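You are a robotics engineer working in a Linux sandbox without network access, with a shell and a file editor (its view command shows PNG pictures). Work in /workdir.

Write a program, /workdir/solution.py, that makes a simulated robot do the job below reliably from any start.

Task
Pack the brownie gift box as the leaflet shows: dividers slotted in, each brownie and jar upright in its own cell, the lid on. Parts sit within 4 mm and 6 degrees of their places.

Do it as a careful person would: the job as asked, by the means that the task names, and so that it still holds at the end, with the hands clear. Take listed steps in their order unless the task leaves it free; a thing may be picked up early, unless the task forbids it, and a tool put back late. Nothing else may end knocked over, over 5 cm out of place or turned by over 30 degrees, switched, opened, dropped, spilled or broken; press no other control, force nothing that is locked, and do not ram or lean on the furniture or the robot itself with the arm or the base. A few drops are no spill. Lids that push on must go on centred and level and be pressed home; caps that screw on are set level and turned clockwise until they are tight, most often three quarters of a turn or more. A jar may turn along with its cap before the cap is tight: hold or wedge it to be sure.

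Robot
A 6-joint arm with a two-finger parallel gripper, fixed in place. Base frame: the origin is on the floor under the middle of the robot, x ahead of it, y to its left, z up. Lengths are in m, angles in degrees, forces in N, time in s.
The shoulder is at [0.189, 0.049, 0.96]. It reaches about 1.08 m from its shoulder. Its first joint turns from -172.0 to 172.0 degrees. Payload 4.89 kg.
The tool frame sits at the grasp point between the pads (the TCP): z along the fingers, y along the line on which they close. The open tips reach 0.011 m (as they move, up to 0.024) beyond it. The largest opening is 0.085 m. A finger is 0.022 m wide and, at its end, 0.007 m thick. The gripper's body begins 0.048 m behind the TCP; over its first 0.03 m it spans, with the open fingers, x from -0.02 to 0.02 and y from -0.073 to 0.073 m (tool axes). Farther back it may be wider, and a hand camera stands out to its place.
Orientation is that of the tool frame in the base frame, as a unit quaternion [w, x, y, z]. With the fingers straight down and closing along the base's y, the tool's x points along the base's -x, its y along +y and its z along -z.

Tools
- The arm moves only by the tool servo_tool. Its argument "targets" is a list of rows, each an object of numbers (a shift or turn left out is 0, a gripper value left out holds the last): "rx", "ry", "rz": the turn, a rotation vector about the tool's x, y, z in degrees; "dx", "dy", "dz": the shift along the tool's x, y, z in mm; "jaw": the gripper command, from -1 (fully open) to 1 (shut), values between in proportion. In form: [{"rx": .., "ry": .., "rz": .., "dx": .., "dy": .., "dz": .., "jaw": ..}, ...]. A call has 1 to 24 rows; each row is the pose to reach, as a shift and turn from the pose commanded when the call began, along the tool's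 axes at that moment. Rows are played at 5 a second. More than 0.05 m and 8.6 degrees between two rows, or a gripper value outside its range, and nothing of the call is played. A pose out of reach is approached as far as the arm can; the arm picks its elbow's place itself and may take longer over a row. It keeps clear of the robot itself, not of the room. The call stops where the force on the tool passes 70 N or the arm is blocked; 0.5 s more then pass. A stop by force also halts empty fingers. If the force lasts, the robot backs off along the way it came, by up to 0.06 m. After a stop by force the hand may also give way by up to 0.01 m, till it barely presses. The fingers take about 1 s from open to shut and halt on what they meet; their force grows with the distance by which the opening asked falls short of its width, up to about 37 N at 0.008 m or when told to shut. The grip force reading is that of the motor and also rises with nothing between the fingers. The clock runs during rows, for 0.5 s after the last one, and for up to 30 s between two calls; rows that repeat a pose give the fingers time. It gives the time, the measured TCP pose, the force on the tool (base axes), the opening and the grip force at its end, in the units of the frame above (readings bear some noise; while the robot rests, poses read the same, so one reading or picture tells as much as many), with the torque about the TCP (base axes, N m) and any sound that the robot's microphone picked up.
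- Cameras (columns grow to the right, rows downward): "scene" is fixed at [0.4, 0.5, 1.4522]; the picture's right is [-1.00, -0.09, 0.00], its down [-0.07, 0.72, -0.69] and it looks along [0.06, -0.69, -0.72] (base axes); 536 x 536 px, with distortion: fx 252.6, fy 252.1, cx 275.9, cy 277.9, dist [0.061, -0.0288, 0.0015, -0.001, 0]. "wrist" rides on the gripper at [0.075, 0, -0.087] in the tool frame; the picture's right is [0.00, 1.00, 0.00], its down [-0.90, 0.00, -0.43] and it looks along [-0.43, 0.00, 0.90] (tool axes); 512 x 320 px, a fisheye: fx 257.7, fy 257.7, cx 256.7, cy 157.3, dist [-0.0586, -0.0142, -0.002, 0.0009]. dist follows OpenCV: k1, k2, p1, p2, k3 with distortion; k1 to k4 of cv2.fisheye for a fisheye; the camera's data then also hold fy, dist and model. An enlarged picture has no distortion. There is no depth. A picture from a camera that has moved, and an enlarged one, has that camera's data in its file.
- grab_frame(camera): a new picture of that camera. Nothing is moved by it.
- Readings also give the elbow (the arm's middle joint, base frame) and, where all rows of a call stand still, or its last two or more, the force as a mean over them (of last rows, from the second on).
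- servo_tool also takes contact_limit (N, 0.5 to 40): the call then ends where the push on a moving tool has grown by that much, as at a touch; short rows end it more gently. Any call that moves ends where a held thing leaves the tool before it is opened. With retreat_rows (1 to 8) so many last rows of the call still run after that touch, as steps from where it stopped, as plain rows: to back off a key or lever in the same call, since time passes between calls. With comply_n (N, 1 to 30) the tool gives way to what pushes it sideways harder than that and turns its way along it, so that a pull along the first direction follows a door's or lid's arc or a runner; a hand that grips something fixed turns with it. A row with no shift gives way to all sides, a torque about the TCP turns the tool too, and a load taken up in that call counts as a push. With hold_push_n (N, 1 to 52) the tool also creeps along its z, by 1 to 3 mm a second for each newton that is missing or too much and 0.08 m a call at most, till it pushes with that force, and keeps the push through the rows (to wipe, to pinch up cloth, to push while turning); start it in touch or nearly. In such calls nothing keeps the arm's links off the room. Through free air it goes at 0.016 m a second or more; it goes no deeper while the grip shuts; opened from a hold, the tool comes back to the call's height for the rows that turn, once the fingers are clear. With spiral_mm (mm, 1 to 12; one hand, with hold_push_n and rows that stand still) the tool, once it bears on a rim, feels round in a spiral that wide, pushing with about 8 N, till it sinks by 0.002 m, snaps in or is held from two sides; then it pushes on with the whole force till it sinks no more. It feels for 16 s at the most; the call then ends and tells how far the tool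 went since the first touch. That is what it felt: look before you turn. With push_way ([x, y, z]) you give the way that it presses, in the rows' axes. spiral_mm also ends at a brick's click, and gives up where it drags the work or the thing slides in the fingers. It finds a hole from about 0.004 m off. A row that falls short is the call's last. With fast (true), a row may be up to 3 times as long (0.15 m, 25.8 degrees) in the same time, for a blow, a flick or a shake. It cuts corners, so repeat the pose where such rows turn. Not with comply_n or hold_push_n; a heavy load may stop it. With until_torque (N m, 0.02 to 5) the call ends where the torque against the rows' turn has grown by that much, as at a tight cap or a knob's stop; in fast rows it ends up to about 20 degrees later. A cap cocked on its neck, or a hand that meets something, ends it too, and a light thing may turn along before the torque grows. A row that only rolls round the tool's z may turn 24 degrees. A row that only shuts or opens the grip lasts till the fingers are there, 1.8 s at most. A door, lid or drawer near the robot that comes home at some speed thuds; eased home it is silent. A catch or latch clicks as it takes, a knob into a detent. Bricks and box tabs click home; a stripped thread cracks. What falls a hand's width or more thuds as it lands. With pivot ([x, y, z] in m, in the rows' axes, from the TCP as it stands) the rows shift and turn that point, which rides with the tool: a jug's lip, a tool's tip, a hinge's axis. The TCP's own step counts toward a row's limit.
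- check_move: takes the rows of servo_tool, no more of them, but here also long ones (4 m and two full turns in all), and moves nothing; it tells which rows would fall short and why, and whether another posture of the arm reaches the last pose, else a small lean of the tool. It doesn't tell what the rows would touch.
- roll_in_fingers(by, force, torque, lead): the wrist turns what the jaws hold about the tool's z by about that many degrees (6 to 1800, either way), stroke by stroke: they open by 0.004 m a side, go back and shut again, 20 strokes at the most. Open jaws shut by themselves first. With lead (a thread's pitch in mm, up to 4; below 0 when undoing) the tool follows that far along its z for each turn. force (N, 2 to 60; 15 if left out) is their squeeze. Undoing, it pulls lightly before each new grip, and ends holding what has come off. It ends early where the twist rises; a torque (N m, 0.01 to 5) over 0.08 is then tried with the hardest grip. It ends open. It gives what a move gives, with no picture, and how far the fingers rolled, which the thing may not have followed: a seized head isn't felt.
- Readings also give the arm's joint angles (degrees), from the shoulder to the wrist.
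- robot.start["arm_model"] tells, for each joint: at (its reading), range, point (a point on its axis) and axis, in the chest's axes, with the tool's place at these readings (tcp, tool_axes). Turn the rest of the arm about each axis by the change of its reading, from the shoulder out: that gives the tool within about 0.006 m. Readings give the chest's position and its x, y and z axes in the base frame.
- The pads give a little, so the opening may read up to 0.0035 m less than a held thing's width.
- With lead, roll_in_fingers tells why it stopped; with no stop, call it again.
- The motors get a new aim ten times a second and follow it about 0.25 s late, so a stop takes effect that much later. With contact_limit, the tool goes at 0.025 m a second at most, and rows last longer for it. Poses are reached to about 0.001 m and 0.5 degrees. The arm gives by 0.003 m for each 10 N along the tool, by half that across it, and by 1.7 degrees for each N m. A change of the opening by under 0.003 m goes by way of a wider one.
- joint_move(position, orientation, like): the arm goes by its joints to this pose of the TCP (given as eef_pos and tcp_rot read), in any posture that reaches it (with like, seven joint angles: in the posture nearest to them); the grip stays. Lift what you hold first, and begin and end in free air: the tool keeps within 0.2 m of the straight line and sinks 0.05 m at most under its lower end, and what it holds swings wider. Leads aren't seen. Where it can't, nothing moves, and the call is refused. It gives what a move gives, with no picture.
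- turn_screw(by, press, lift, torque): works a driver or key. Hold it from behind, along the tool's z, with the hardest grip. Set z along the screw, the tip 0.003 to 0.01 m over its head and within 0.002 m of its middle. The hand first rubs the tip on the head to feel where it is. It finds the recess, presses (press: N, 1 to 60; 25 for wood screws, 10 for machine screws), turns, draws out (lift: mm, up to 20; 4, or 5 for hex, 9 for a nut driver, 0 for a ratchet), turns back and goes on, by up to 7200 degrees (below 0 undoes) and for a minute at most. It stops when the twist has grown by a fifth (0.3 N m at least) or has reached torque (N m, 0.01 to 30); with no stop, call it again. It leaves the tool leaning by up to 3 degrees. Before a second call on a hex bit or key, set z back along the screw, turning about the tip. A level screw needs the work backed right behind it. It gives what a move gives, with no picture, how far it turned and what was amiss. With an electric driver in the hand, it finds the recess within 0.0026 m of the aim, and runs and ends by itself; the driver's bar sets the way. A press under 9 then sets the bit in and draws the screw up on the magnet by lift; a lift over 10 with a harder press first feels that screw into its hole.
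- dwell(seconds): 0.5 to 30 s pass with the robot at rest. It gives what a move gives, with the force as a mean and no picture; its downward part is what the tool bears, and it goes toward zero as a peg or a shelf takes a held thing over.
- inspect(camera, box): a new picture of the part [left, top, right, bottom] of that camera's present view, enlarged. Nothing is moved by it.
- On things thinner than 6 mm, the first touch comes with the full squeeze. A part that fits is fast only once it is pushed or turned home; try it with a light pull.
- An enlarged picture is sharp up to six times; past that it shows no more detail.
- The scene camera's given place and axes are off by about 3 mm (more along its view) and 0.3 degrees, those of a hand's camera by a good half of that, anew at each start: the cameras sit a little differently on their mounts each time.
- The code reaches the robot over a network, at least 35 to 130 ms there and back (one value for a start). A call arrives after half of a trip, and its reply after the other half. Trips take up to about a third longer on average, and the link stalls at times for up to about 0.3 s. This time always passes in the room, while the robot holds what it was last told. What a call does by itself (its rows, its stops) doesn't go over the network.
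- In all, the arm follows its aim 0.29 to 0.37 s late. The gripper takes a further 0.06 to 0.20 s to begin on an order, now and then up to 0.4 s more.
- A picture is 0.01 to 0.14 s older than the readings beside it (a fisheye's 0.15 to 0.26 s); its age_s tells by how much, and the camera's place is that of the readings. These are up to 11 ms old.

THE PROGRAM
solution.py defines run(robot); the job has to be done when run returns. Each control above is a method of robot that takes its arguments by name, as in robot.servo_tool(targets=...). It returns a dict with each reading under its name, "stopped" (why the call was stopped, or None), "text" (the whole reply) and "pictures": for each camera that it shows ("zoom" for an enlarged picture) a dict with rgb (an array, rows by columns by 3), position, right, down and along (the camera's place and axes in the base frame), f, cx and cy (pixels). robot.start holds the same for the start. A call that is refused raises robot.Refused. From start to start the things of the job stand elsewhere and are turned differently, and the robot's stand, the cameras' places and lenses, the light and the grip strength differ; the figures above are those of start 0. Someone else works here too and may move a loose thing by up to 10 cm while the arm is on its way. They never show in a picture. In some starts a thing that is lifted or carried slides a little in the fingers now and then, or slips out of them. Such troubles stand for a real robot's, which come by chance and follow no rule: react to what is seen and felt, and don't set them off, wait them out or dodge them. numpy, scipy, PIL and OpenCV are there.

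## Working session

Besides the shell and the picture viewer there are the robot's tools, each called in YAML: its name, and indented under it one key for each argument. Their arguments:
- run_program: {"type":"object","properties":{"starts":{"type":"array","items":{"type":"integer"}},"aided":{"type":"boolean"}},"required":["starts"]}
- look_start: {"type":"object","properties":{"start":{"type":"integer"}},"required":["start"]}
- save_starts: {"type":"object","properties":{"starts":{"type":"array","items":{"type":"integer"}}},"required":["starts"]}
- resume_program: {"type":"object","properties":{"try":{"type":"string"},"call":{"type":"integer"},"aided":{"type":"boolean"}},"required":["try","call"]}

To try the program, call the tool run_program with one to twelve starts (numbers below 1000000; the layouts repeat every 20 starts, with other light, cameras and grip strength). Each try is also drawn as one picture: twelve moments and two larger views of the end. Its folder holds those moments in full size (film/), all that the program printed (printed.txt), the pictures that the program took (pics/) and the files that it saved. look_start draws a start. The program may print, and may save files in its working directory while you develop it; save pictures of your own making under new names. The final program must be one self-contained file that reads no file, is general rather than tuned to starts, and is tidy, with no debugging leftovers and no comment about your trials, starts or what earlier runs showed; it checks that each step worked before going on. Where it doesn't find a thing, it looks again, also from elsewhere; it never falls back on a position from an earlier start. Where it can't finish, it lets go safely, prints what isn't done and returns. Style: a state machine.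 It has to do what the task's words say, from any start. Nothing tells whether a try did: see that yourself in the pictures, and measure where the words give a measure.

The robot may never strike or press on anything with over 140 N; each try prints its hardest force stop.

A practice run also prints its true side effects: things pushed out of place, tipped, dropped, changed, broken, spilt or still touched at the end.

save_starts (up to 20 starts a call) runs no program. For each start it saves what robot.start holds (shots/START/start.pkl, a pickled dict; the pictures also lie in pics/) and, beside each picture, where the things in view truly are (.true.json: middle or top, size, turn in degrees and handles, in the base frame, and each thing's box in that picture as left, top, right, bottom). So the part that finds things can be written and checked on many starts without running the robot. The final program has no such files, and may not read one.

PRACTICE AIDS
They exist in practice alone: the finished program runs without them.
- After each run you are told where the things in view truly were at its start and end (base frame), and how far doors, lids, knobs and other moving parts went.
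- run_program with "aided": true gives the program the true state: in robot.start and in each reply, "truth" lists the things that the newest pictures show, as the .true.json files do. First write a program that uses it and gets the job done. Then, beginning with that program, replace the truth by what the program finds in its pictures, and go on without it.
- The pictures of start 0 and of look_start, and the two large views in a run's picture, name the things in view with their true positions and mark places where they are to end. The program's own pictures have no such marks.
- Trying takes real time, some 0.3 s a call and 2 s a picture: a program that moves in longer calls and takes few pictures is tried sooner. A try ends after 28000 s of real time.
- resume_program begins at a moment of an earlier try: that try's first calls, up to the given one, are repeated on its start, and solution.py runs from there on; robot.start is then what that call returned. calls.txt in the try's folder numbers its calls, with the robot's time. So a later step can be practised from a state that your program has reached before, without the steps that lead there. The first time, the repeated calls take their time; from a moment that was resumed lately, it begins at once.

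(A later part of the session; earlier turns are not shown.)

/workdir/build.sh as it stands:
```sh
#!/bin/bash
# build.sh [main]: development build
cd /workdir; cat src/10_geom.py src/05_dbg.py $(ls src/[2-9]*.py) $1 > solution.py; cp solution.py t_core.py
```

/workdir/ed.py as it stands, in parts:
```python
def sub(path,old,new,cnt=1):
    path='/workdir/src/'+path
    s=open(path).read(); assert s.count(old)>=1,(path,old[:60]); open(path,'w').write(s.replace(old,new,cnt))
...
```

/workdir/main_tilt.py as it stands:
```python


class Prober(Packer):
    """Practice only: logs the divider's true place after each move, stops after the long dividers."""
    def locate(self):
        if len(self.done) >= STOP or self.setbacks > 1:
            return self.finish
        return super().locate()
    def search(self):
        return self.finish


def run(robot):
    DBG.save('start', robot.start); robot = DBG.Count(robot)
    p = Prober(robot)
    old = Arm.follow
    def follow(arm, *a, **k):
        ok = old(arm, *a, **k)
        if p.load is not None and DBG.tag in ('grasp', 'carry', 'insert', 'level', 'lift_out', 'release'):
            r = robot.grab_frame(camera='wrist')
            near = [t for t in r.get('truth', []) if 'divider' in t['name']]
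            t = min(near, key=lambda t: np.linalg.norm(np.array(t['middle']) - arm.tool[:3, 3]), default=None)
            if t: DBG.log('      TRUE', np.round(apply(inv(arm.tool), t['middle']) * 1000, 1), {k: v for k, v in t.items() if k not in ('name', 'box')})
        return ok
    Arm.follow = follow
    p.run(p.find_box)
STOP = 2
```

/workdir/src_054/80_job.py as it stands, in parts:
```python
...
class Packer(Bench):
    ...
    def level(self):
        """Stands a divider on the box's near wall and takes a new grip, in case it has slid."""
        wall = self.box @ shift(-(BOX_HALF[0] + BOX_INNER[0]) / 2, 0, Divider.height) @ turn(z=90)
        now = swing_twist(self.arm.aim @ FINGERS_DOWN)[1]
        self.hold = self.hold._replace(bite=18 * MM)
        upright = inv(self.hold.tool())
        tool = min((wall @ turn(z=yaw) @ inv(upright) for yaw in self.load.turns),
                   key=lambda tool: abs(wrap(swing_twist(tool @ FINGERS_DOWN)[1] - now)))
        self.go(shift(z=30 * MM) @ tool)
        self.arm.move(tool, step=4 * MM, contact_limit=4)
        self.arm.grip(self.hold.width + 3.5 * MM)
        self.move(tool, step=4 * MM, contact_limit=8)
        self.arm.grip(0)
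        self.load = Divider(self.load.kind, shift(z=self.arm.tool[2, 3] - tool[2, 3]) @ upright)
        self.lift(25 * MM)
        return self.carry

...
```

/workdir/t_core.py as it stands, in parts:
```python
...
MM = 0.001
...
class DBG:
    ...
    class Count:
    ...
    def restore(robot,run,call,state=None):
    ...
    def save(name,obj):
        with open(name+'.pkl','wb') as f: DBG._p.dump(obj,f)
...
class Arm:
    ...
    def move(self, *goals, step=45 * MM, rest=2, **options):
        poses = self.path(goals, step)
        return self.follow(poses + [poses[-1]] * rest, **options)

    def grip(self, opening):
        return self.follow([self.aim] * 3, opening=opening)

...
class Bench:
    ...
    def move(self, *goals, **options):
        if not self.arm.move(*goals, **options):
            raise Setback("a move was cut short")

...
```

```bash
cd /workdir && head -c 700 shots/14/pics/*scene.true.json; echo; cat truth.py | head -20
```

```text
{"time_s": 0.0, "things": [{"name": "long gold divider", "centre": [0.478, 0.176, 0.762], "size": [0.206, 0.003, 0.035], "yaw": 3.0, "tilt": 0, "foot_top_z": [0.745, 0.78], "box": [138, 393, 236, 463]}, {"name": "long gold divider", "centre": [0.48, 0.141, 0.762], "size": [0.206, 0.003, 0.035], "yaw": 3.0, "tilt": 0, "foot_top_z": [0.745, 0.78], "box": [151, 377, 248, 446]}, {"name": "short gold divider", "centre": [0.482, 0.105, 0.762], "size": [0.156, 0.003, 0.035], "yaw": 3.0, "tilt": 0, "foot_top_z": [0.745, 0.78], "box": [176, 369, 248, 421]}, {"name": "short gold divider", "centre": [0.484, 0.069, 0.762], "size": [0.156, 0.003, 0.035], "yaw": 3.0, "tilt": 0, "foot_top_z": [0.745, 0.78]
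import json,numpy as np
BOX={0:(.56,-.04,0),1:(.71,-.14,0),2:(.61,-.09,0),3:(.2974,-.425,-45),4:(.66,-.04,0),5:(.56,-.14,0),6:(.66,-.19,0),7:(.51,-.09,0),8:(.66,-.14,0),9:(.66,-.09,0),10:(.56,-.04,0),11:(.61,-.19,0),12:(.51,-.04,0),13:(.61,-.09,0),14:(.56,-.14,0),15:(.66,-.09,0),16:(.66,-.14,0),17:(.61,-.04,0),18:(.66,-.04,0),19:(.61,-.14,0)}
def things(s):
    T={}
    for c in ('scene','wrist'):
        for t in json.load(open(f'/workdir/shots/{s%20}/pics/000_{c}.true.json'))['things']: T[(t['name'],tuple(t['centre']))]=t
    return list(T.values())
```

```bash
cd /workdir && sed -i "s/t\['middle'\]/t['centre']/g; s/not in ('name', 'box')/in ('yaw', 'tilt', 'foot_top_z', 'centre')/" main_tilt.py && ./build.sh main_tilt.py
```

```text
(no output)
```

run_program:
  starts: [114]
  aided: true

```text
start 114: the program ran to its end; ended at 136 s after 101 calls; force stops 0; side effects: none; picture: runs/056_start114/film.png
truly, at the start (base frame, m): long gold divider middle [0.478, 0.176, 0.762], turned 3.0 degrees; long gold divider middle [0.48, 0.14, 0.762], turned 3.0 degrees; short gold divider middle [0.482, 0.104, 0.762], turned 3.0 degrees; short gold divider middle [0.484, 0.069, 0.762], turned 3.0 degrees; short gold divider middle [0.486, 0.033, 0.762], turned 3.0 degrees; toffee sauce jar middle [0.417, -0.242, 0.757], turned -34.0 degrees; toffee sauce jar middle [0.653, -0.486, 0.763], turned -176.0 degrees; toffee brownie middle [0.393, -0.327, 0.755], turned -21.0 degrees; toffee brownie middle [0.404, -0.169, 0.755], turned -155.0 degrees; toffee brownie middle [0.586, -0.53, 0.76], turned 9.0 degrees; toffee brownie middle [0.789, -0.553, 0.755], turned 128.0 degrees; pistachio brownie middle [0.554, -0.412, 0.761], turned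 11.0 degrees; pistachio brownie middle [0.634, -0.293, 0.76], turned 14.0 degrees; raspberry brownie middle [0.708, -0.374, 0.761], turned 49.0 degrees; raspberry brownie middle [0.745, -0.083, 0.755], turned 162.0 degrees; blondie middle [0.719, -0.165, 0.755], turned 147.0 degrees
truly, at the end (base frame, m): long gold divider middle [0.535, -0.141, 0.765], turned 90.0 degrees; long gold divider middle [0.586, -0.14, 0.765], turned 89.0 degrees; short gold divider middle [0.482, 0.105, 0.762], turned 3.0 degrees; short gold divider middle [0.484, 0.069, 0.762], turned 3.0 degrees; short gold divider middle [0.485, 0.033, 0.762], turned 3.0 degrees; toffee sauce jar middle [0.417, -0.242, 0.757], turned -34.0 degrees; toffee sauce jar middle [0.653, -0.486, 0.763], turned -176.0 degrees; toffee brownie middle [0.393, -0.327, 0.755], turned -21.0 degrees; toffee brownie middle [0.404, -0.169, 0.755], turned -155.0 degrees; toffee brownie middle [0.586, -0.53, 0.76], turned 9.0 degrees; toffee brownie middle [0.789, -0.553, 0.755], turned 128.0 degrees; pistachio brownie middle [0.554, -0.412, 0.761], turned 11.0 degrees; pistachio brownie middle [0.634, -0.293, 0.76], turned 14.0 degrees; raspberry brownie middle [0.708, -0.374, 0.761], turned 49.0 degrees; raspberry brownie middle [0.745, -0.083, 0.755], turned 162.0 degrees; blondie middle [0.719, -0.165, 0.755], turned 147.0 degrees
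The box is packed and its lid is on.
```

```bash
cd /workdir && cp final_054.py solution.py; awk '/^grasp/{f=1} f' runs/056_start114/log.txt | cut -c1-230 | head -90
```

```text
grasp long #45
      plan long 4.1 (0.0, 0.0, 0.0, 0.0, 0.0, 0.016, 0.003, 0.018, 0.025, 0.0)
      route 20 1
    t80.9 n6 [452.5 176.1 810.3] err[ 0.3  0.3 -0.5] F[0.11, 0.11, -0.21] T[-0.05, -0.01, -0.01] w16.2 g0.2    
    t83.0 n3 [452.1 175.8 785.6] err[-0.1  0.  -0.2] F[-0.23, -0.03, 0.05] T[-0.03, -0.01, 0.0] w16.2 g0.1 {'contact_limit': 6}   
    t84.7 n3 [452.1 175.9 785.6] err[-0.   0.1 -0.2] F[-0.03, 0.27, -0.13] T[0.0, -0.02, 0.04] w2.7 g39.0    
    t86.5 n6 [451.9 176.2 854.7] err[-0.2  0.4 -1.1] F[0.4, 0.4, -0.6] T[-0.01, -0.01, -0.04] w2.7 g38.4    
      TRUE [-26.1  -0.4  22.7] {'centre': [0.478, 0.177, 0.832], 'yaw': 3.0, 'tilt': 0, 'foot_top_z': [0.814, 0.849]}
carry long #52
      route 20 1
    t90.6 n16 [ 521.8 -139.   851.2] err[ 0.   0.4 -0.4] F[0.06, -0.13, -0.04] T[0.0, 0.02, 0.01] w2.7 g38.2    
      TRUE [-24.1  -1.   23.1] {'centre': [0.523, -0.115, 0.828], 'yaw': 90.0, 'tilt': 0, 'foot_top_z': [0.81, 0.846]}
align long #55
    view 14 align
      held 0.88 0.98 [ 0.  -0.5  0. ] [-0.  -0.  -0.3]
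      track 0.83 [ 0.1  0.  -0. ] [-0.   0.   0.1]
insert long #56
    t92.7 n6 [ 534.4 -164.8  848.1] err[ 0.3 -0.2 -0.2] F[0.12, 0.04, 0.11] T[-0.02, 0.01, -0.03] w2.7 g38.9    
      TRUE [-24.9  -1.3  23. ] {'centre': [0.536, -0.14, 0.825], 'yaw': 90.0, 'tilt': 0, 'foot_top_z': [0.807, 0.843]}
    t95.0 n8 [ 534.3 -164.4  830. ] err[ 0.2  0.2 -0.3] F[0.01, -0.23, 0.05] T[0.0, -0.02, 0.0] w2.7 g38.7 {'contact_limit': 5}   
      TRUE [-24.5  -0.5  22.9] {'centre': [0.535, -0.14, 0.807], 'yaw': 90.0, 'tilt': 0, 'foot_top_z': [0.789, 0.825]}
    t97.5 n9 [ 534.3 -164.4  819.9] err[ 0.2  0.2 -0.4] F[0.0, -0.01, 0.28] T[0.0, 0.03, 0.02] w2.7 g38.8 {'contact_limit': 5}   
      TRUE [-24.5  -0.5  22.8] {'centre': [0.535, -0.14, 0.797], 'yaw': 90.0, 'tilt': 0, 'foot_top_z': [0.779, 0.815]}
    t100.4 n12 [ 534.6 -165.1  788.5] err[ 0.5 -0.5  4.9] F[-0.3, 0.4, 2.0] T[0.02, 0.0, 0.0] w2.7 g39.3 {'contact_limit': 12}  stopped in row 11: the force on the tool changed by as much as was asked; the commanded pose now lies 
      TRUE [-24.1  -0.2  22.5] {'centre': [0.535, -0.141, 0.766], 'yaw': 90.0, 'tilt': 0, 'foot_top_z': [0.748, 0.783]}
      insert True [-0.5 -0.6  0.2] [-0.1  0.1 -0.3] 0.2 [-0.3  0.4  2. ]
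release long #64
    t101.9 n3 [ 534.6 -165.2  788.5] err[ 0.  -0.1  0. ] F[-0.03, 0.04, 0.19] T[0.0, 0.02, 0.01] w12.8 g0.1    
      TRUE [-24.2  -0.2  23.5] {'centre': [0.535, -0.141, 0.765], 'yaw': 90.0, 'tilt': 0, 'foot_top_z': [0.748, 0.783]}
    t102.8 n1 [ 534.9 -164.4  828.7] err[0.3 0.7 0.2] F[0.0, -0.7, 0.4] T[-0.03, -0.01, -0.01] w12.8 g0.1    
check long #67
      route 20 1
    t105.0 n7 [ 559.6 -125.6  941.3] err[ 0.2 -0.5  0.3] F[-0.18, 0.53, 0.22] T[0.02, -0.01, -0.02] w85.0 g0.0    
    view 15 check
      track 0.95 [-0.2 -0.1 -0. ] [-0.   0.  -0.3]
SEAT 105 long 0.8 -0.6 -0.1 0 
locate long #71
      plan long 4.1 (0.0, 0.0, 0.0, 0.0, 0.0, 0.016, 0.003, 0.018, 0.025, 0.0)
      route 20 1
    t109.2 n16 [455.9 141.5 855.5] err[-0.6 -0.6 -0.2] F[-0.06, -0.01, 0.02] T[-0.01, 0.02, 0.01] w29.9 g0.1    
    view 16 locate
      remeasure long 0.89 0.74 [-2.1 -2.   0. ] [-0.  0.  1.] z 0.0044 lean 0.0
grasp long #75
      plan long 4.1 (0.0, 0.0, 0.0, 0.0, 0.0, 0.016, 0.003, 0.018, 0.025, 0.0)
      route 20 1
    t111.3 n3 [454.3 140.2 810.4] err[-0.2  0.6 -0.3] F[0.67, 0.33, -0.62] T[0.02, 0.0, 0.01] w16.1 g0.0    
    t113.3 n3 [454.2 140.2 786.3] err[-0.3  0.6  0.6] F[-0.07, 0.03, 0.19] T[0.02, -0.03, -0.05] w16.1 g0.0 {'contact_limit': 6}   
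    t115.0 n3 [454.2 140.1 786.3] err[-0.2  0.4  0.4] F[0.21, -0.52, 0.23] T[-0.02, -0.02, -0.01] w2.6 g38.9    
    t116.6 n5 [454.7 140.9 856.6] err[0.3 1.2 0.7] F[1.0, 0.0, -0.2] T[0.0, 0.02, 0.0] w2.6 g38.4    
      TRUE [-25.2  -1.1  23.6] {'centre': [0.48, 0.141, 0.833], 'yaw': 3.0, 'tilt': 0, 'foot_top_z': [0.815, 0.85]}
carry long #82
      route 20 1
    t120.7 n16 [ 572.3 -140.7  851.6] err[ 0.7 -0.6 -0.7] F[-0.25, -0.6, 0.11] T[-0.02, 0.01, 0.01] w2.6 g38.7    
      TRUE [-24.6  -0.3  23.7] {'centre': [0.573, -0.116, 0.828], 'yaw': 89.0, 'tilt': 0, 'foot_top_z': [0.81, 0.845]}
align long #85
    view 17 align
      held 0.85 0.99 [-0.2 -0.2 -0. ] [ 0.   0.  -0.2]
      track 0.84 [0.4 0.3 0. ] [-0.  0.  0.]
insert long #86
    t122.8 n6 [ 584.5 -164.   849.6] err[0.3 0.7 0.2] F[0.28, 0.0, 0.17] T[0.0, 0.04, 0.03] w2.6 g38.2    
      TRUE [-23.9  -0.1  23.7] {'centre': [0.585, -0.14, 0.826], 'yaw': 89.0, 'tilt': 0, 'foot_top_z': [0.808, 0.844]}
    t125.2 n8 [ 584.7 -164.4  832. ] err[0.5 0.3 0.6] F[-0.13, -0.31, 0.08] T[0.0, 0.05, 0.0] w2.6 g38.4 {'contact_limit': 5}   
      TRUE [-24.3  -0.9  24.1] {'centre': [0.586, -0.14, 0.808], 'yaw': 89.0, 'tilt': 0, 'foot_top_z': [0.791, 0.826]}
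    t127.9 n10 [ 584.  -164.8  820.9] err[-0.2 -0.1 -0.5] F[-0.37, 0.0, -0.57] T[-0.04, 0.02, -0.02] w2.6 g38.2 {'contact_limit': 5}   
      TRUE [-23.7  -0.6  24. ] {'centre': [0.585, -0.141, 0.797], 'yaw': 89.0, 'tilt': 0, 'foot_top_z': [0.78, 0.815]}
    t131.0 n12 [ 584.5 -164.2  789.3] err[0.3 0.5 4.6] F[-1.8, 1.56, 10.44] T[0.04, 0.07, 0.05] w2.6 g38.5 {'contact_limit': 12}   
      TRUE [-24.1  -1.2  24.4] {'centre': [0.586, -0.14, 0.765], 'yaw': 89.0, 'tilt': 0, 'foot_top_z': [0.748, 0.783]}
      insert True [ 0.5 -0.4 -0. ] [-0.4 -0.1 -0.2] -0.1 [-1.6  1.8 11. ]
release long #94
    t133.0 n3 [ 584.4 -164.2  789.3] err[0.2 0.5 4.6] F[0.26, -0.18, 0.06] T[0.03, -0.01, -0.02] w13.0 g0.0    
      TRUE [-24.1  -1.2  24.4] {'centre': [0.586, -0.14, 0.765], 'yaw': 89.0, 'tilt': 0, 'foot_top_z': [0.748, 0.783]}
    t133.9 n1 [ 583.6 -164.9  825.5] err[-0.6 -0.2  0.8] F[0.1, 1.1, 0.9] T[0.02, 0.02, -0.01] w13.0 g0.0    
check long #97
      route 20 1
    t136.1 n7 [ 559.6 -125.6  940.9] err[-0.1 -0.6 -0.1] F[-0.05, -0.17, 0.02] T[-0.03, 0.04, -0.01] w85.4 g0.1    
    view 18 check
      track 0.95 [-0.2 -0.2 -0. ] [-0.   0.  -0.2]
SEAT 136 long 0.8 0.7 -0.3 0 
locate short #101
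finish short #101
```

```bash
cd /workdir && python - <<'E'
s=open('main_tilt.py').read()
s=s.replace("""    DBG.save('start', robot.start); robot = DBG.Count(robot)
    p = Prober(robot)
""","""    p, state = DBG.restore(robot, '056_start114', 55, 'align'); robot = p.robot
    p.__class__ = Prober; p.fallback = p.recover; p.arm.aim = p.arm.tool
""").replace("p.run(p.find_box)","p.run(p.align)").replace("STOP = 2","STOP = 1").replace("self.setbacks > 1","self.setbacks > 0")
open('main_tilt2.py','w').write(s)
E
./build.sh main_tilt2.py; sed -n 50,56p runs/054_start114/calls.txt
```

```text
50 84.2 s servo_tool
51 86.1 s servo_tool
52 86.2 s check_move
53 90.1 s servo_tool
54 90.1 s inspect
55 92.3 s servo_tool
56 94.5 s servo_tool
```

resume_program:
  try: "054_start114"
  call: 53
  aided: true

```text
start 114: the program ran to its end; ended at 130 s after 43 calls; force stops 0; side effects: none; picture: runs/057_start114/film.png
truly, at the start (base frame, m): long gold divider middle [0.478, 0.176, 0.762], turned 3.0 degrees; long gold divider middle [0.48, 0.14, 0.762], turned 3.0 degrees; short gold divider middle [0.482, 0.104, 0.762], turned 3.0 degrees; short gold divider middle [0.484, 0.069, 0.762], turned 3.0 degrees; short gold divider middle [0.486, 0.033, 0.762], turned 3.0 degrees; toffee sauce jar middle [0.417, -0.242, 0.757], turned -34.0 degrees; toffee sauce jar middle [0.653, -0.486, 0.763], turned -176.0 degrees; toffee brownie middle [0.393, -0.327, 0.755], turned -21.0 degrees; toffee brownie middle [0.404, -0.169, 0.755], turned -155.0 degrees; toffee brownie middle [0.586, -0.53, 0.76], turned 9.0 degrees; toffee brownie middle [0.789, -0.553, 0.755], turned 128.0 degrees; pistachio brownie middle [0.554, -0.412, 0.761], turned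 11.0 degrees; pistachio brownie middle [0.634, -0.293, 0.76], turned 14.0 degrees; raspberry brownie middle [0.708, -0.374, 0.761], turned 49.0 degrees; raspberry brownie middle [0.745, -0.083, 0.755], turned 162.0 degrees; blondie middle [0.719, -0.165, 0.755], turned 147.0 degrees
truly, at the end (base frame, m): long gold divider middle [0.535, -0.14, 0.765], turned 90.0 degrees; long gold divider middle [0.48, 0.14, 0.762], turned 3.0 degrees; short gold divider middle [0.482, 0.104, 0.762], turned 3.0 degrees; short gold divider middle [0.484, 0.069, 0.762], turned 3.0 degrees; short gold divider middle [0.486, 0.033, 0.762], turned 3.0 degrees; toffee sauce jar middle [0.417, -0.242, 0.757], turned -34.0 degrees; toffee sauce jar middle [0.653, -0.486, 0.763], turned -176.0 degrees; toffee brownie middle [0.393, -0.327, 0.755], turned -21.0 degrees; toffee brownie middle [0.404, -0.169, 0.755], turned -155.0 degrees; toffee brownie middle [0.586, -0.53, 0.76], turned 9.0 degrees; toffee brownie middle [0.789, -0.553, 0.755], turned 128.0 degrees; pistachio brownie middle [0.554, -0.412, 0.761], turned 11.0 degrees; pistachio brownie middle [0.634, -0.293, 0.76], turned 14.0 degrees; raspberry brownie middle [0.708, -0.374, 0.761], turned 49.0 degrees; raspberry brownie middle [0.745, -0.083, 0.755], turned 162.0 degrees; blondie middle [0.719, -0.165, 0.755], turned 147.0 degrees
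The box is packed and its lid is on.
```

```bash
cd /workdir && cp final_054.py solution.py; cut -c1-230 runs/057_start114/log.txt | head -90
```

```text
align long #55
    view 1 align
      held 0.88 0.91 [ 2.4 -0.3 -0. ] [ 0.   0.  -0.2]
      track 0.84 [0.1 0.1 0. ] [-0. -0. -0.]
insert long #56
    t92.4 n7 [ 534.9 -166.5  848. ] err[ 0.8  0.3 -0.7] F[0.14, -0.02, -0.08] T[-0.02, 0.03, 0.02] w2.9 g38.8    
      TRUE [-24.7  -1.2  26.8] {'centre': [0.536, -0.142, 0.821], 'yaw': 90.0, 'tilt': 5, 'foot_top_z': [0.795, 0.847]}
    t94.7 n8 [ 535.2 -166.9  831. ] err[ 1.1 -0.1  0.3] F[0.2, -0.53, -0.18] T[0.02, 0.02, 0.0] w2.9 g38.6 {'contact_limit': 5}   
      TRUE [-25.1  -0.9  26.7] {'centre': [0.536, -0.142, 0.804], 'yaw': 90.0, 'tilt': 5, 'foot_top_z': [0.778, 0.83]}
    t97.4 n10 [ 534.  -166.7  821.8] err[-0.1  0.1  1.1] F[0.31, 0.49, 2.29] T[-0.17, 0.01, 0.0] w2.9 g38.8 {'contact_limit': 5}   
      TRUE [-25.   -1.1  27.4] {'centre': [0.535, -0.142, 0.794], 'yaw': 90.0, 'tilt': 5, 'foot_top_z': [0.768, 0.821]}
    t99.2 n12 [ 534.9 -166.2  814. ] err[ 0.8  0.6 30. ] F[0.2, 1.9, 3.1] T[-0.21, 0.0, -0.04] w2.9 g38.6 {'contact_limit': 12}  stopped in row 6: the force on the tool changed by as much as was asked; the commanded pose now lies 
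      TRUE [-23.8  -1.2  28.4] {'centre': [0.536, -0.143, 0.785], 'yaw': 90.0, 'tilt': 10, 'foot_top_z': [0.749, 0.82]}
      insert True [ 0.4 -0.7 24.7] [0.1 1.2 0.3] 25.3 [0.2 1.9 3.1]
SETBACK 99.2 insert long the part did not go in stopped in row 6: the force on [-24. -27.  75.]
recover long #64
lift_out long #64
    t101.3 n7 [ 533.6 -167.4  854.5] err[-1.3 -1.2 -1. ] F[0.18, 0.13, -0.29] T[0.03, 0.01, 0.02] w2.9 g38.1    
      TRUE [-24.5  -0.6  29.4] {'centre': [0.534, -0.143, 0.825], 'yaw': 90.0, 'tilt': 9, 'foot_top_z': [0.791, 0.859]}
level long #66
      route 20 1
    t103.4 n6 [ 480.8 -164.3  857. ] err[-0.4 -0.3  0.2] F[-0.1, 0.22, -0.29] T[-0.02, -0.04, -0.03] w2.9 g38.2    
      TRUE [-23.9  -1.1  29.3] {'centre': [0.482, -0.14, 0.828], 'yaw': 90.0, 'tilt': 8, 'foot_top_z': [0.796, 0.86]}
    t105.2 n12 [ 481.1 -164.4  846.4] err[-0.1 -0.4 19.6] F[0.2, 0.0, 0.1] T[0.08, -0.02, 0.03] w2.9 g38.5 {'contact_limit': 4}  stopped in row 6: the force on the tool changed by as much as was asked; the commanded pose now lies 
      TRUE [-23.9  -0.8  28.7] {'centre': [0.482, -0.14, 0.818], 'yaw': 90.0, 'tilt': 8, 'foot_top_z': [0.786, 0.85]}
    t107.1 n3 [ 481.3 -164.6  846.4] err[ 0.2 -0.2  0. ] F[-0.17, -0.19, 0.07] T[0.02, 0.03, -0.02] w6.2 g0.0    
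      TRUE [-20.9  -0.7  42.7] {'centre': [0.482, -0.143, 0.804], 'yaw': 90.0, 'tilt': 0, 'foot_top_z': [0.786, 0.821]}
    t109.6 n9 [ 481.4 -164.7  826.1] err[ 0.2 -0.7 -0.7] F[-0.04, 0.16, -0.25] T[0.01, 0.0, -0.01] w6.2 g0.1 {'contact_limit': 8}   
      TRUE [-21.6  -0.3  22.2] {'centre': [0.482, -0.143, 0.804], 'yaw': 90.0, 'tilt': 0, 'foot_top_z': [0.786, 0.821]}
    t111.3 n3 [ 481.6 -164.6  826.2] err[ 0.3 -0.2 -0.3] F[-0.01, 0.07, 0.05] T[-0.03, -0.03, -0.01] w2.7 g38.2    
      TRUE [-21.6  -1.1  22.2] {'centre': [0.483, -0.143, 0.804], 'yaw': 90.0, 'tilt': 0, 'foot_top_z': [0.786, 0.822]}
    t112.8 n4 [ 481.3 -164.6  851.3] err[-0.  -0.2 -0.2] F[-0.7, 0.2, -0.2] T[0.02, 0.03, -0.02] w2.7 g39.0    
      TRUE [-21.6  -0.4  22.3] {'centre': [0.482, -0.143, 0.829], 'yaw': 90.0, 'tilt': 0, 'foot_top_z': [0.811, 0.847]}
carry long #79
      route 20 1
    t114.8 n6 [ 522.4 -138.4  851.3] err[0.6 0.9 0.1] F[-0.05, -0.03, 0.25] T[0.03, 0.01, 0.02] w2.7 g38.3    
      TRUE [-21.4  -0.3  22.3] {'centre': [0.523, -0.117, 0.829], 'yaw': 90.0, 'tilt': 0, 'foot_top_z': [0.811, 0.847]}
align long #82
    view 2 align
      held 0.9 0.97 [-2.8 -0.2  0. ] [-0.  -0.  -0.3]
      track 0.81 [-0.6 -0.  -0. ] [-0.   0.   0.2]
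insert long #83
    t117.0 n6 [ 533.6 -162.4  848.4] err[ 0.  -0.7  0.3] F[0.02, -0.18, 0.03] T[0.01, -0.01, -0.01] w2.7 g38.4    
      TRUE [-21.4  -0.3  22.4] {'centre': [0.534, -0.141, 0.826], 'yaw': 90.0, 'tilt': 0, 'foot_top_z': [0.808, 0.844]}
    t119.3 n8 [ 533.  -162.3  830. ] err[-0.6 -0.6 -0.1] F[0.23, -0.01, -0.06] T[0.0, -0.03, 0.0] w2.7 g38.8 {'contact_limit': 5}   
      TRUE [-21.3  -0.9  22. ] {'centre': [0.534, -0.141, 0.808], 'yaw': 90.0, 'tilt': 0, 'foot_top_z': [0.79, 0.825]}
    t121.8 n9 [ 533.9 -161.4  821.2] err[0.3 0.3 1.1] F[0.33, -0.2, -0.03] T[-0.02, 0.0, -0.01] w2.7 g39.0 {'contact_limit': 5}   
      TRUE [-21.4  -1.   23.2] {'centre': [0.535, -0.14, 0.798], 'yaw': 90.0, 'tilt': 0, 'foot_top_z': [0.781, 0.816]}
    t124.7 n12 [ 533.7 -161.6  788.2] err[0.1 0.1 4.8] F[0.6, 1.0, 1.0] T[0.02, -0.01, 0.0] w2.7 g38.9 {'contact_limit': 12}  stopped in row 11: the force on the tool changed by as much as was asked; the commanded pose now lies on
      TRUE [-21.6  -1.3  23.1] {'centre': [0.535, -0.14, 0.765], 'yaw': 90.0, 'tilt': 0, 'foot_top_z': [0.748, 0.783]}
      insert True [ 0.1 -0.1  0. ] [-0.3  0.1  0. ] 0.1 [0.6 1.  1. ]
release long #91
    t126.2 n3 [ 533.7 -161.6  788.2] err[0. 0. 0.] F[-0.22, 0.2, 0.04] T[0.0, 0.01, 0.01] w12.7 g0.0    
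      TRUE [-21.6  -1.3  23.1] {'centre': [0.535, -0.14, 0.765], 'yaw': 90.0, 'tilt': 0, 'foot_top_z': [0.748, 0.783]}
    t127.2 n1 [ 534.1 -161.8  827.6] err[ 0.4 -0.2 -0.6] F[0.2, -0.2, 0.7] T[0.01, -0.02, 0.01] w12.7 g0.1    
check long #94
      route 20 1
    t129.4 n7 [ 558.5 -125.2  940.6] err[-0.3 -0.3 -0.5] F[0.06, -0.15, 0.28] T[0.0, 0.02, 0.02] w84.8 g0.1    
    view 3 check
      track 0.95 [-0.  -0.7 -0. ] [-0.   0.  -0.1]
SEAT 129 long 0.8 0.9 -0.2 0 
locate long #98
finish long #98
```

```bash
cd /workdir && python - <<'E'
from ed import *
sub('80_job.py','''        self.arm.move(tool, step=4 * MM, contact_limit=4)
        self.arm.grip(self.hold.width + 3.5 * MM)''','''        self.arm.move(tool, step=4 * MM, contact_limit=15)  # firmly enough to turn it level between the pads
        self.arm.grip(self.hold.width + 3.5 * MM)''')
E
./build.sh main_tilt2.py
```

```text
(no output)
```

resume_program:
  try: "054_start114"
  call: 53
  aided: true

```text
start 114: the program ran to its end; ended at 131 s after 43 calls; force stops 0; side effects: none; picture: runs/058_start114/film.png
truly, at the start (base frame, m): long gold divider middle [0.478, 0.176, 0.762], turned 3.0 degrees; long gold divider middle [0.48, 0.14, 0.762], turned 3.0 degrees; short gold divider middle [0.482, 0.104, 0.762], turned 3.0 degrees; short gold divider middle [0.484, 0.069, 0.762], turned 3.0 degrees; short gold divider middle [0.486, 0.033, 0.762], turned 3.0 degrees; toffee sauce jar middle [0.417, -0.242, 0.757], turned -34.0 degrees; toffee sauce jar middle [0.653, -0.486, 0.763], turned -176.0 degrees; toffee brownie middle [0.393, -0.327, 0.755], turned -21.0 degrees; toffee brownie middle [0.404, -0.169, 0.755], turned -155.0 degrees; toffee brownie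 middle [0.586, -0.53, 0.76], turned 9.0 degrees; toffee brownie middle [0.789, -0.553, 0.755], turned 128.0 degrees; pistachio brownie middle [0.554, -0.412, 0.761], turned 11.0 degrees; pistachio brownie middle [0.634, -0.293, 0.76], turned 14.0 degrees; raspberry brownie middle [0.708, -0.374, 0.761], turned 49.0 degrees; raspberry brownie middle [0.745, -0.083, 0.755], turned 162.0 degrees; blondie middle [0.719, -0.165, 0.755], turned 147.0 degrees
truly, at the end (base frame, m): long gold divider middle [0.534, -0.138, 0.765], turned 90.0 degrees; long gold divider middle [0.48, 0.14, 0.762], turned 3.0 degrees; short gold divider middle [0.482, 0.104, 0.762], turned 3.0 degrees; short gold divider middle [0.484, 0.069, 0.762], turned 3.0 degrees; short gold divider middle [0.486, 0.033, 0.762], turned 3.0 degrees; toffee sauce jar middle [0.417, -0.242, 0.757], turned -34.0 degrees; toffee sauce jar middle [0.653, -0.486, 0.763], turned -176.0 degrees; toffee brownie middle [0.393, -0.327, 0.755], turned -21.0 degrees; toffee brownie middle [0.404, -0.169, 0.755], turned -155.0 degrees; toffee brownie middle [0.586, -0.53, 0.76], turned 9.0 degrees; toffee brownie middle [0.789, -0.553, 0.755], turned 128.0 degrees; pistachio brownie middle [0.554, -0.412, 0.761], turned 11.0 degrees; pistachio brownie middle [0.634, -0.293, 0.76], turned 14.0 degrees; raspberry brownie middle [0.708, -0.374, 0.761], turned 49.0 degrees; raspberry brownie middle [0.745, -0.083, 0.755], turned 162.0 degrees; blondie middle [0.719, -0.165, 0.755], turned 147.0 degrees
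The box is packed and its lid is on.
```

```bash
cd /workdir && cp final_054.py solution.py; cut -c1-200 runs/058_start114/log.txt | sed -n '11,60p'
```

```text
      TRUE [-24.4  -0.8  27.6] {'centre': [0.535, -0.143, 0.794], 'yaw': 90.0, 'tilt': 5, 'foot_top_z': [0.768, 0.821]}
    t99.0 n12 [ 535.2 -166.2  814. ] err[ 1.1  0.6 30. ] F[0.2, 1.1, 2.8] T[-0.21, 0.0, -0.03] w2.9 g38.6 {'contact_limit': 12}  stopped in row 6: the force on the tool changed by as much as was asked
      TRUE [-23.8  -0.9  28.4] {'centre': [0.536, -0.143, 0.785], 'yaw': 90.0, 'tilt': 10, 'foot_top_z': [0.749, 0.82]}
      insert True [ 0.4 -1.  24.7] [0.2 1.2 0.1] 25.3 [0.2 1.1 2.8]
SETBACK 99.0 insert long the part did not go in stopped in row 6: the force on [-24. -27.  75.]
recover long #64
lift_out long #64
    t101.2 n7 [ 533.6 -167.5  854.7] err[-1.6 -1.3 -0.8] F[0.18, 0.13, -0.29] T[0.03, 0.01, 0.02] w2.9 g38.1    
      TRUE [-23.6  -0.6  28.6] {'centre': [0.534, -0.144, 0.826], 'yaw': 90.0, 'tilt': 9, 'foot_top_z': [0.792, 0.86]}
level long #66
      route 20 1
    t103.2 n6 [ 481.  -164.3  856.3] err[-0.2 -0.3 -0.5] F[-0.06, 0.22, -0.28] T[-0.02, -0.04, -0.03] w2.9 g38.2    
      TRUE [-23.9  -0.7  28.6] {'centre': [0.482, -0.14, 0.828], 'yaw': 90.0, 'tilt': 8, 'foot_top_z': [0.795, 0.86]}
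    t106.3 n12 [ 481.1 -165.5  828.2] err[-0.1 -1.5  1.4] F[-0.15, -1.78, 5.78] T[0.67, -0.03, 0.02] w2.9 g38.6 {'contact_limit': 15}   
      TRUE [-24.6  -0.6  25. ] {'centre': [0.482, -0.14, 0.804], 'yaw': 90.0, 'tilt': 0, 'foot_top_z': [0.786, 0.822]}
    t108.8 n3 [ 481.  -165.3  828.2] err[-0.2 -1.3  1.4] F[-0.02, -0.08, 0.27] T[0.02, -0.03, 0.01] w6.4 g0.1    
      TRUE [-24.4  -0.7  26. ] {'centre': [0.482, -0.14, 0.803], 'yaw': 90.0, 'tilt': 0, 'foot_top_z': [0.786, 0.821]}
    t110.1 n3 [ 481.  -165.3  828.2] err[-0.2 -1.3  1.4] F[0.03, 0.16, -0.27] T[0.03, -0.01, 0.01] w6.4 g0.0 {'contact_limit': 8}   
      TRUE [-24.4  -0.7  26. ] {'centre': [0.482, -0.14, 0.803], 'yaw': 90.0, 'tilt': 0, 'foot_top_z': [0.786, 0.821]}
    t112.0 n3 [ 481.  -165.3  828.1] err[-0.2 -1.3  1.3] F[-0.02, 0.03, -0.12] T[-0.01, -0.03, -0.01] w2.7 g38.2    
      TRUE [-24.5  -0.7  24.9] {'centre': [0.482, -0.14, 0.804], 'yaw': 90.0, 'tilt': 0, 'foot_top_z': [0.786, 0.821]}
    t113.5 n4 [ 481.3 -164.5  851.4] err[ 0.1 -0.5 -0.4] F[0.9, 0.1, 0.4] T[-0.02, -0.04, 0.0] w2.7 g38.2    
      TRUE [-24.   -0.5  25.8] {'centre': [0.482, -0.14, 0.826], 'yaw': 90.0, 'tilt': 1, 'foot_top_z': [0.807, 0.846]}
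carry long #79
      route 20 1
    t115.5 n6 [ 521.6 -139.5  853. ] err[-0.3 -0.2 -0.1] F[0.25, -0.14, -0.14] T[-0.02, 0.03, -0.01] w2.7 g38.3    
      TRUE [-24.9  -0.2  25.5] {'centre': [0.522, -0.114, 0.828], 'yaw': 90.0, 'tilt': 1, 'foot_top_z': [0.809, 0.847]}
align long #82
    view 2 align
      held 0.88 0.66 [-0.2 -0.4  0. ] [-0.   0.  -0.3]
      track 0.83 [-0.8  0.1 -0. ] [-0.  0. -0.]
insert long #83
    t117.7 n6 [ 533.7 -164.7  849.5] err[ 0.4 -0.6 -0.5] F[0.21, -0.18, 0.07] T[0.02, -0.02, 0.01] w2.7 g38.6    
      TRUE [-25.3  -0.2  25.8] {'centre': [0.534, -0.139, 0.824], 'yaw': 90.0, 'tilt': 1, 'foot_top_z': [0.805, 0.844]}
    t120.0 n8 [ 533.1 -164.1  832.1] err[-0.2 -0.   0.1] F[-0.46, -0.13, -0.13] T[-0.03, -0.04, 0.02] w2.7 g39.0 {'contact_limit': 5}   
      TRUE [-24.7  -0.8  25.4] {'centre': [0.534, -0.139, 0.807], 'yaw': 90.0, 'tilt': 1, 'foot_top_z': [0.787, 0.827]}
    t122.8 n10 [ 533.3 -164.2  821.8] err[ 0.  -0.1 -0.2] F[-0.14, -0.09, 0.35] T[0.02, 0.0, -0.01] w2.7 g39.2 {'contact_limit': 5}   
      TRUE [-24.8  -0.6  25.1] {'centre': [0.534, -0.139, 0.797], 'yaw': 90.0, 'tilt': 1, 'foot_top_z': [0.777, 0.816]}
    t125.7 n12 [ 533.5 -163.8  790. ] err[0.2 0.3 4.7] F[-0.5, -0.3, 1.2] T[0.04, -0.01, 0.03] w2.7 g39.0 {'contact_limit': 12}  stopped in row 11: the force on the tool changed by as much as was aske
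      TRUE [-25.   -0.4  25.7] {'centre': [0.534, -0.138, 0.765], 'yaw': 90.0, 'tilt': 0, 'foot_top_z': [0.748, 0.783]}
      insert True [ 0.5 -0.1  0.8] [-0.3 -1.9  0.3] 0.0 [-0.5 -0.3  1.2]
release long #91
    t127.4 n3 [ 533.5 -163.8  790. ] err[0. 0. 0.] F[-0.01, 0.19, 0.14] T[-0.03, 0.03, -0.01] w12.8 g0.0    
      TRUE [-25.   -0.4  25.7] {'centre': [0.534, -0.138, 0.765], 'yaw': 90.0, 'tilt': 0, 'foot_top_z': [0.748, 0.783]}
    t128.3 n1 [ 533.4 -163.9  829.4] err[-0.1 -0.1 -0.6] F[0.1, -0.2, 0.7] T[0.01, -0.02, 0.01] w12.8 g0.1    
check long #94
      route 20 1
    t130.6 n7 [ 558.3 -125.6  941.1] err[-0.3 -0.8  0. ] F[0.05, -0.16, 0.27] T[0.0, 0.02, 0.02] w84.8 g0.1    
    view 3 check
      track 0.94 [-0.2  0.7  0. ] [-0.   0.   0.1]
```

```bash
cd /workdir; ls; cat final.sh; ls src; wc -l solution.py; diff <(cat final_054.py) solution.py && echo same; diff -r src src_054
```

```text
__pycache__
build.sh
dev.py
ed.py
ends.py
final.sh
final_054.py
holds.py
lg.sh
lib0.py
lid.sh
lodge.sh
main_div.py
main_drop.py
main_lid.py
main_lodge.py
main_probe.py
main_stage.py
main_survey.py
main_sw.py
main_tilt.py
main_tilt2.py
main_tw.py
mk.sh
mont.py
pics
rep.sh
runs
shots
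solution.py
src
src_012
src_013
src_014
src_027
src_030
src_039
src_045
src_054
src_old1
st.sh
start0
t1.py
t_bl.py
t_box.py
t_c.py
t_c2.py
t_c3.py
t_c4.py
t_c5.py
t_c6.py
t_c7.py
t_cal.py
t_col.py
t_conf.py
t_conf2.py
t_core.py
t_d.py
t_e.py
t_f.py
t_fa.py
t_fb.py
t_fit.py
t_g.py
t_go.py
t_h.py
t_i.py
t_i2.py
t_i3.py
t_j.py
t_j0.py
t_j2.py
t_k.py
t_k2.py
t_k3.py
t_l.py
t_l2.py
t_lg.py
t_lg2.py
t_lid.py
t_lid2.py
t_m.py
t_mast.py
t_pl.py
t_r.py
t_s.py
t_s2.py
t_sc.py
t_sc2.py
t_shape.py
t_st.py
t_sy.py
t_tp.py
t_z.py
truth.py
v
#!/bin/bash
# builds the clean program into $1 (default solution.py)
out=${1:-solution.py}
cat src/00_head.txt src/10_geom.py src/[2-9]*.py | grep -v '# DBG$' > $out
python -m py_compile $out && grep -c DBG $out; awk 'length>120{n++} END{print n+0, "long lines of", NR}' $out
python -m pyflakes $out 2>/dev/null
00_head.txt
05_dbg.py
10_geom.py
20_arm.py
30_view.py
40_fit.py
50_motion.py
55_room.py
60_parts.py
65_find.py
70_bench.py
80_job.py
2196 solution.py
same
diff -r src/80_job.py src_054/80_job.py
417c417
<         self.arm.move(tool, step=4 * MM, contact_limit=15)  # firmly enough to turn it level between the pads
---
>         self.arm.move(tool, step=4 * MM, contact_limit=4)
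```

```bash
cd /workdir; grep -n "def level" -A70 solution.py
```

```text
2089:    def level(self):
2090-        """Stands a divider on the box's near wall and takes a new grip, in case it has slid."""
2091-        wall = self.box @ shift(-(BOX_HALF[0] + BOX_INNER[0]) / 2, 0, Divider.height) @ turn(z=90)
2092-        now = swing_twist(self.arm.aim @ FINGERS_DOWN)[1]
2093-        self.hold = self.hold._replace(bite=18 * MM)
2094-        upright = inv(self.hold.tool())
2095-        tool = min((wall @ turn(z=yaw) @ inv(upright) for yaw in self.load.turns),
2096-                   key=lambda tool: abs(wrap(swing_twist(tool @ FINGERS_DOWN)[1] - now)))
2097-        self.go(shift(z=30 * MM) @ tool)
2098-        self.arm.move(tool, step=4 * MM, contact_limit=4)
2099-        self.arm.grip(self.hold.width + 3.5 * MM)
2100-        self.move(tool, step=4 * MM, contact_limit=8)
2101-        self.arm.grip(0)
2102-        self.load = Divider(self.load.kind, shift(z=self.arm.tool[2, 3] - tool[2, 3]) @ upright)
2103-        self.lift(25 * MM)
2104-        return self.carry
2105-
2106-    def push_out(self):
2107-        """Pushes a dropped divider that the fingers get no hold of into the open, by one of its ends."""
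2108-        part, blocks = self.part, self.room.blocks(skip=["table"])
2109-        points, pushes = part.blocks[0].skin(0.01), []
2110-        least = [min(block.distance(points).min(), 10 * MM) - 3 * MM for block in blocks]
2111-        for (aside, dip), end, depth, yaw in itertools.product(
2112-                ((0, 4), (0, 0), (0.7, 4), (-0.7, 4)), (1, -1), (17, 5, 30), (90, -90, 0, 180)):
2113-            step = apply(turn(z=heading(part.pose)), (-end * 10 * MM, 0, 0))
2114-            spot = apply(part.pose, (end * part.half[0], 0, -depth * MM)) - 1.7 * step + aside * np.cross(UP, step)
2115-            tool = shift(*spot + (tip_reach(0) - dip * MM) * UP) @ turn(z=heading(part.pose) + yaw) @ FINGERS_DOWN
2116-            free = (self.room.clearance(shift(*way) @ tool, hand_skin(0), ["table"]) > 0.5 * MM
2117-                    and np.greater([block.distance(points + way).min() for block in blocks], least).all()
2118-                    and apply(inv(self.table), points.mean(0) + way)[0] > TABLE_SPAN[0][0] + 0.04
2119-                    for way in np.outer(range(11), step))
2120-            if all(travel(tool, miss) > 3 * MM for miss in self.room.misses):
2121-                pushes.append((sum(itertools.takewhile(bool, free)) - 1, tool, step))
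2122-        for count, tool, step in sorted(pushes, key=lambda push: -push[0]):
2123-            if count > 3 and self.room.reachable(tool):
2124-                break
2125-        else:
2126-            raise Setback("there is no room for the fingers")
2127-        self.go(shift(z=HOVER) @ tool, 0.0)
2128-        if not self.arm.move(tool, step=5 * MM, contact_limit=3):
2129-            self.arm.move(shift(z=MM) @ self.arm.aim)
2130-        self.arm.move(shift(*count * step) @ self.arm.aim, step=5 * MM, contact_limit=6)
2131-        pushed = (self.arm.tool - tool)[:3, 3] * (1, 1, 0) - 0.8 * step
2132-        self.rise()
2133-        self.room.misses = self.room.misses + [tool] if np.linalg.norm(pushed) < 15 * MM else []
2134-        self.setbacks += 1
2135-        self.measure_fallen(part.at(shift(*pushed) @ part.pose))
2136-        return self.locate
2137-
2138-    def lay_on_wall(self):
2139-        """Lays a flat divider on a wall of the box with its top edge standing out, for a finger to get under."""
2140-        face = UP * np.sign((self.arm.tool @ self.load.pose)[2, 1])
2141-        for slide, (out, along) in itertools.product((0, 15 * MM, -15 * MM), SIDES[::-1]):
2142-            edge = out * (*BOX_HALF + 13 * MM, 0) + along * slide + UP * self.load.half[1]
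2143-            part = self.load.at(self.box @ pose(np.column_stack([np.cross(face, out), face, out]), edge))
2144-            tool, plan = part.pose @ inv(self.load.pose), self.room.plan_grasp(part)
2145-            if plan and not Fallen.flat(plan[1]) and self.room.reachable(shift(z=HOVER) @ tool, tool) \
2146-                    and self.room.clearance(tool, self.skin(self.hold.opening), ["box"]) > 5 * MM:
2147-                self.part = part
2148-                return self.put_back
2149-        raise Setback("there is no room to turn the divider up")
2150-
2151-    def set_aside(self):
2152-        """Sets a sweet down in the open, as near to upright as the hold allows, to be taken anew."""
2153-        tip = 90 * np.sign(self.hold.tilt) * np.ceil((abs(self.hold.tilt) - 55) / 90)
2154-        attitudes = [turn(z=heading(self.table) + yaw) @ turn(y=tip) @ turn(z=-self.hold.yaw)
2155-                     for yaw in (90, -90, 45, -45, 135, -135, 0, 180)]
2156-        tools = [self.load.resting(spot, attitude) @ inv(self.load.pose)
2157-                 for spot in self.free_spots()[:40:4] for attitude in attitudes]
2158-        tool = self.room.roomiest(tools, hand_skin(self.hold.opening), ["table"])
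2159-        self.part = (Toppled if tip else Sweet)(self.load.kind, tool @ self.load.pose)
```

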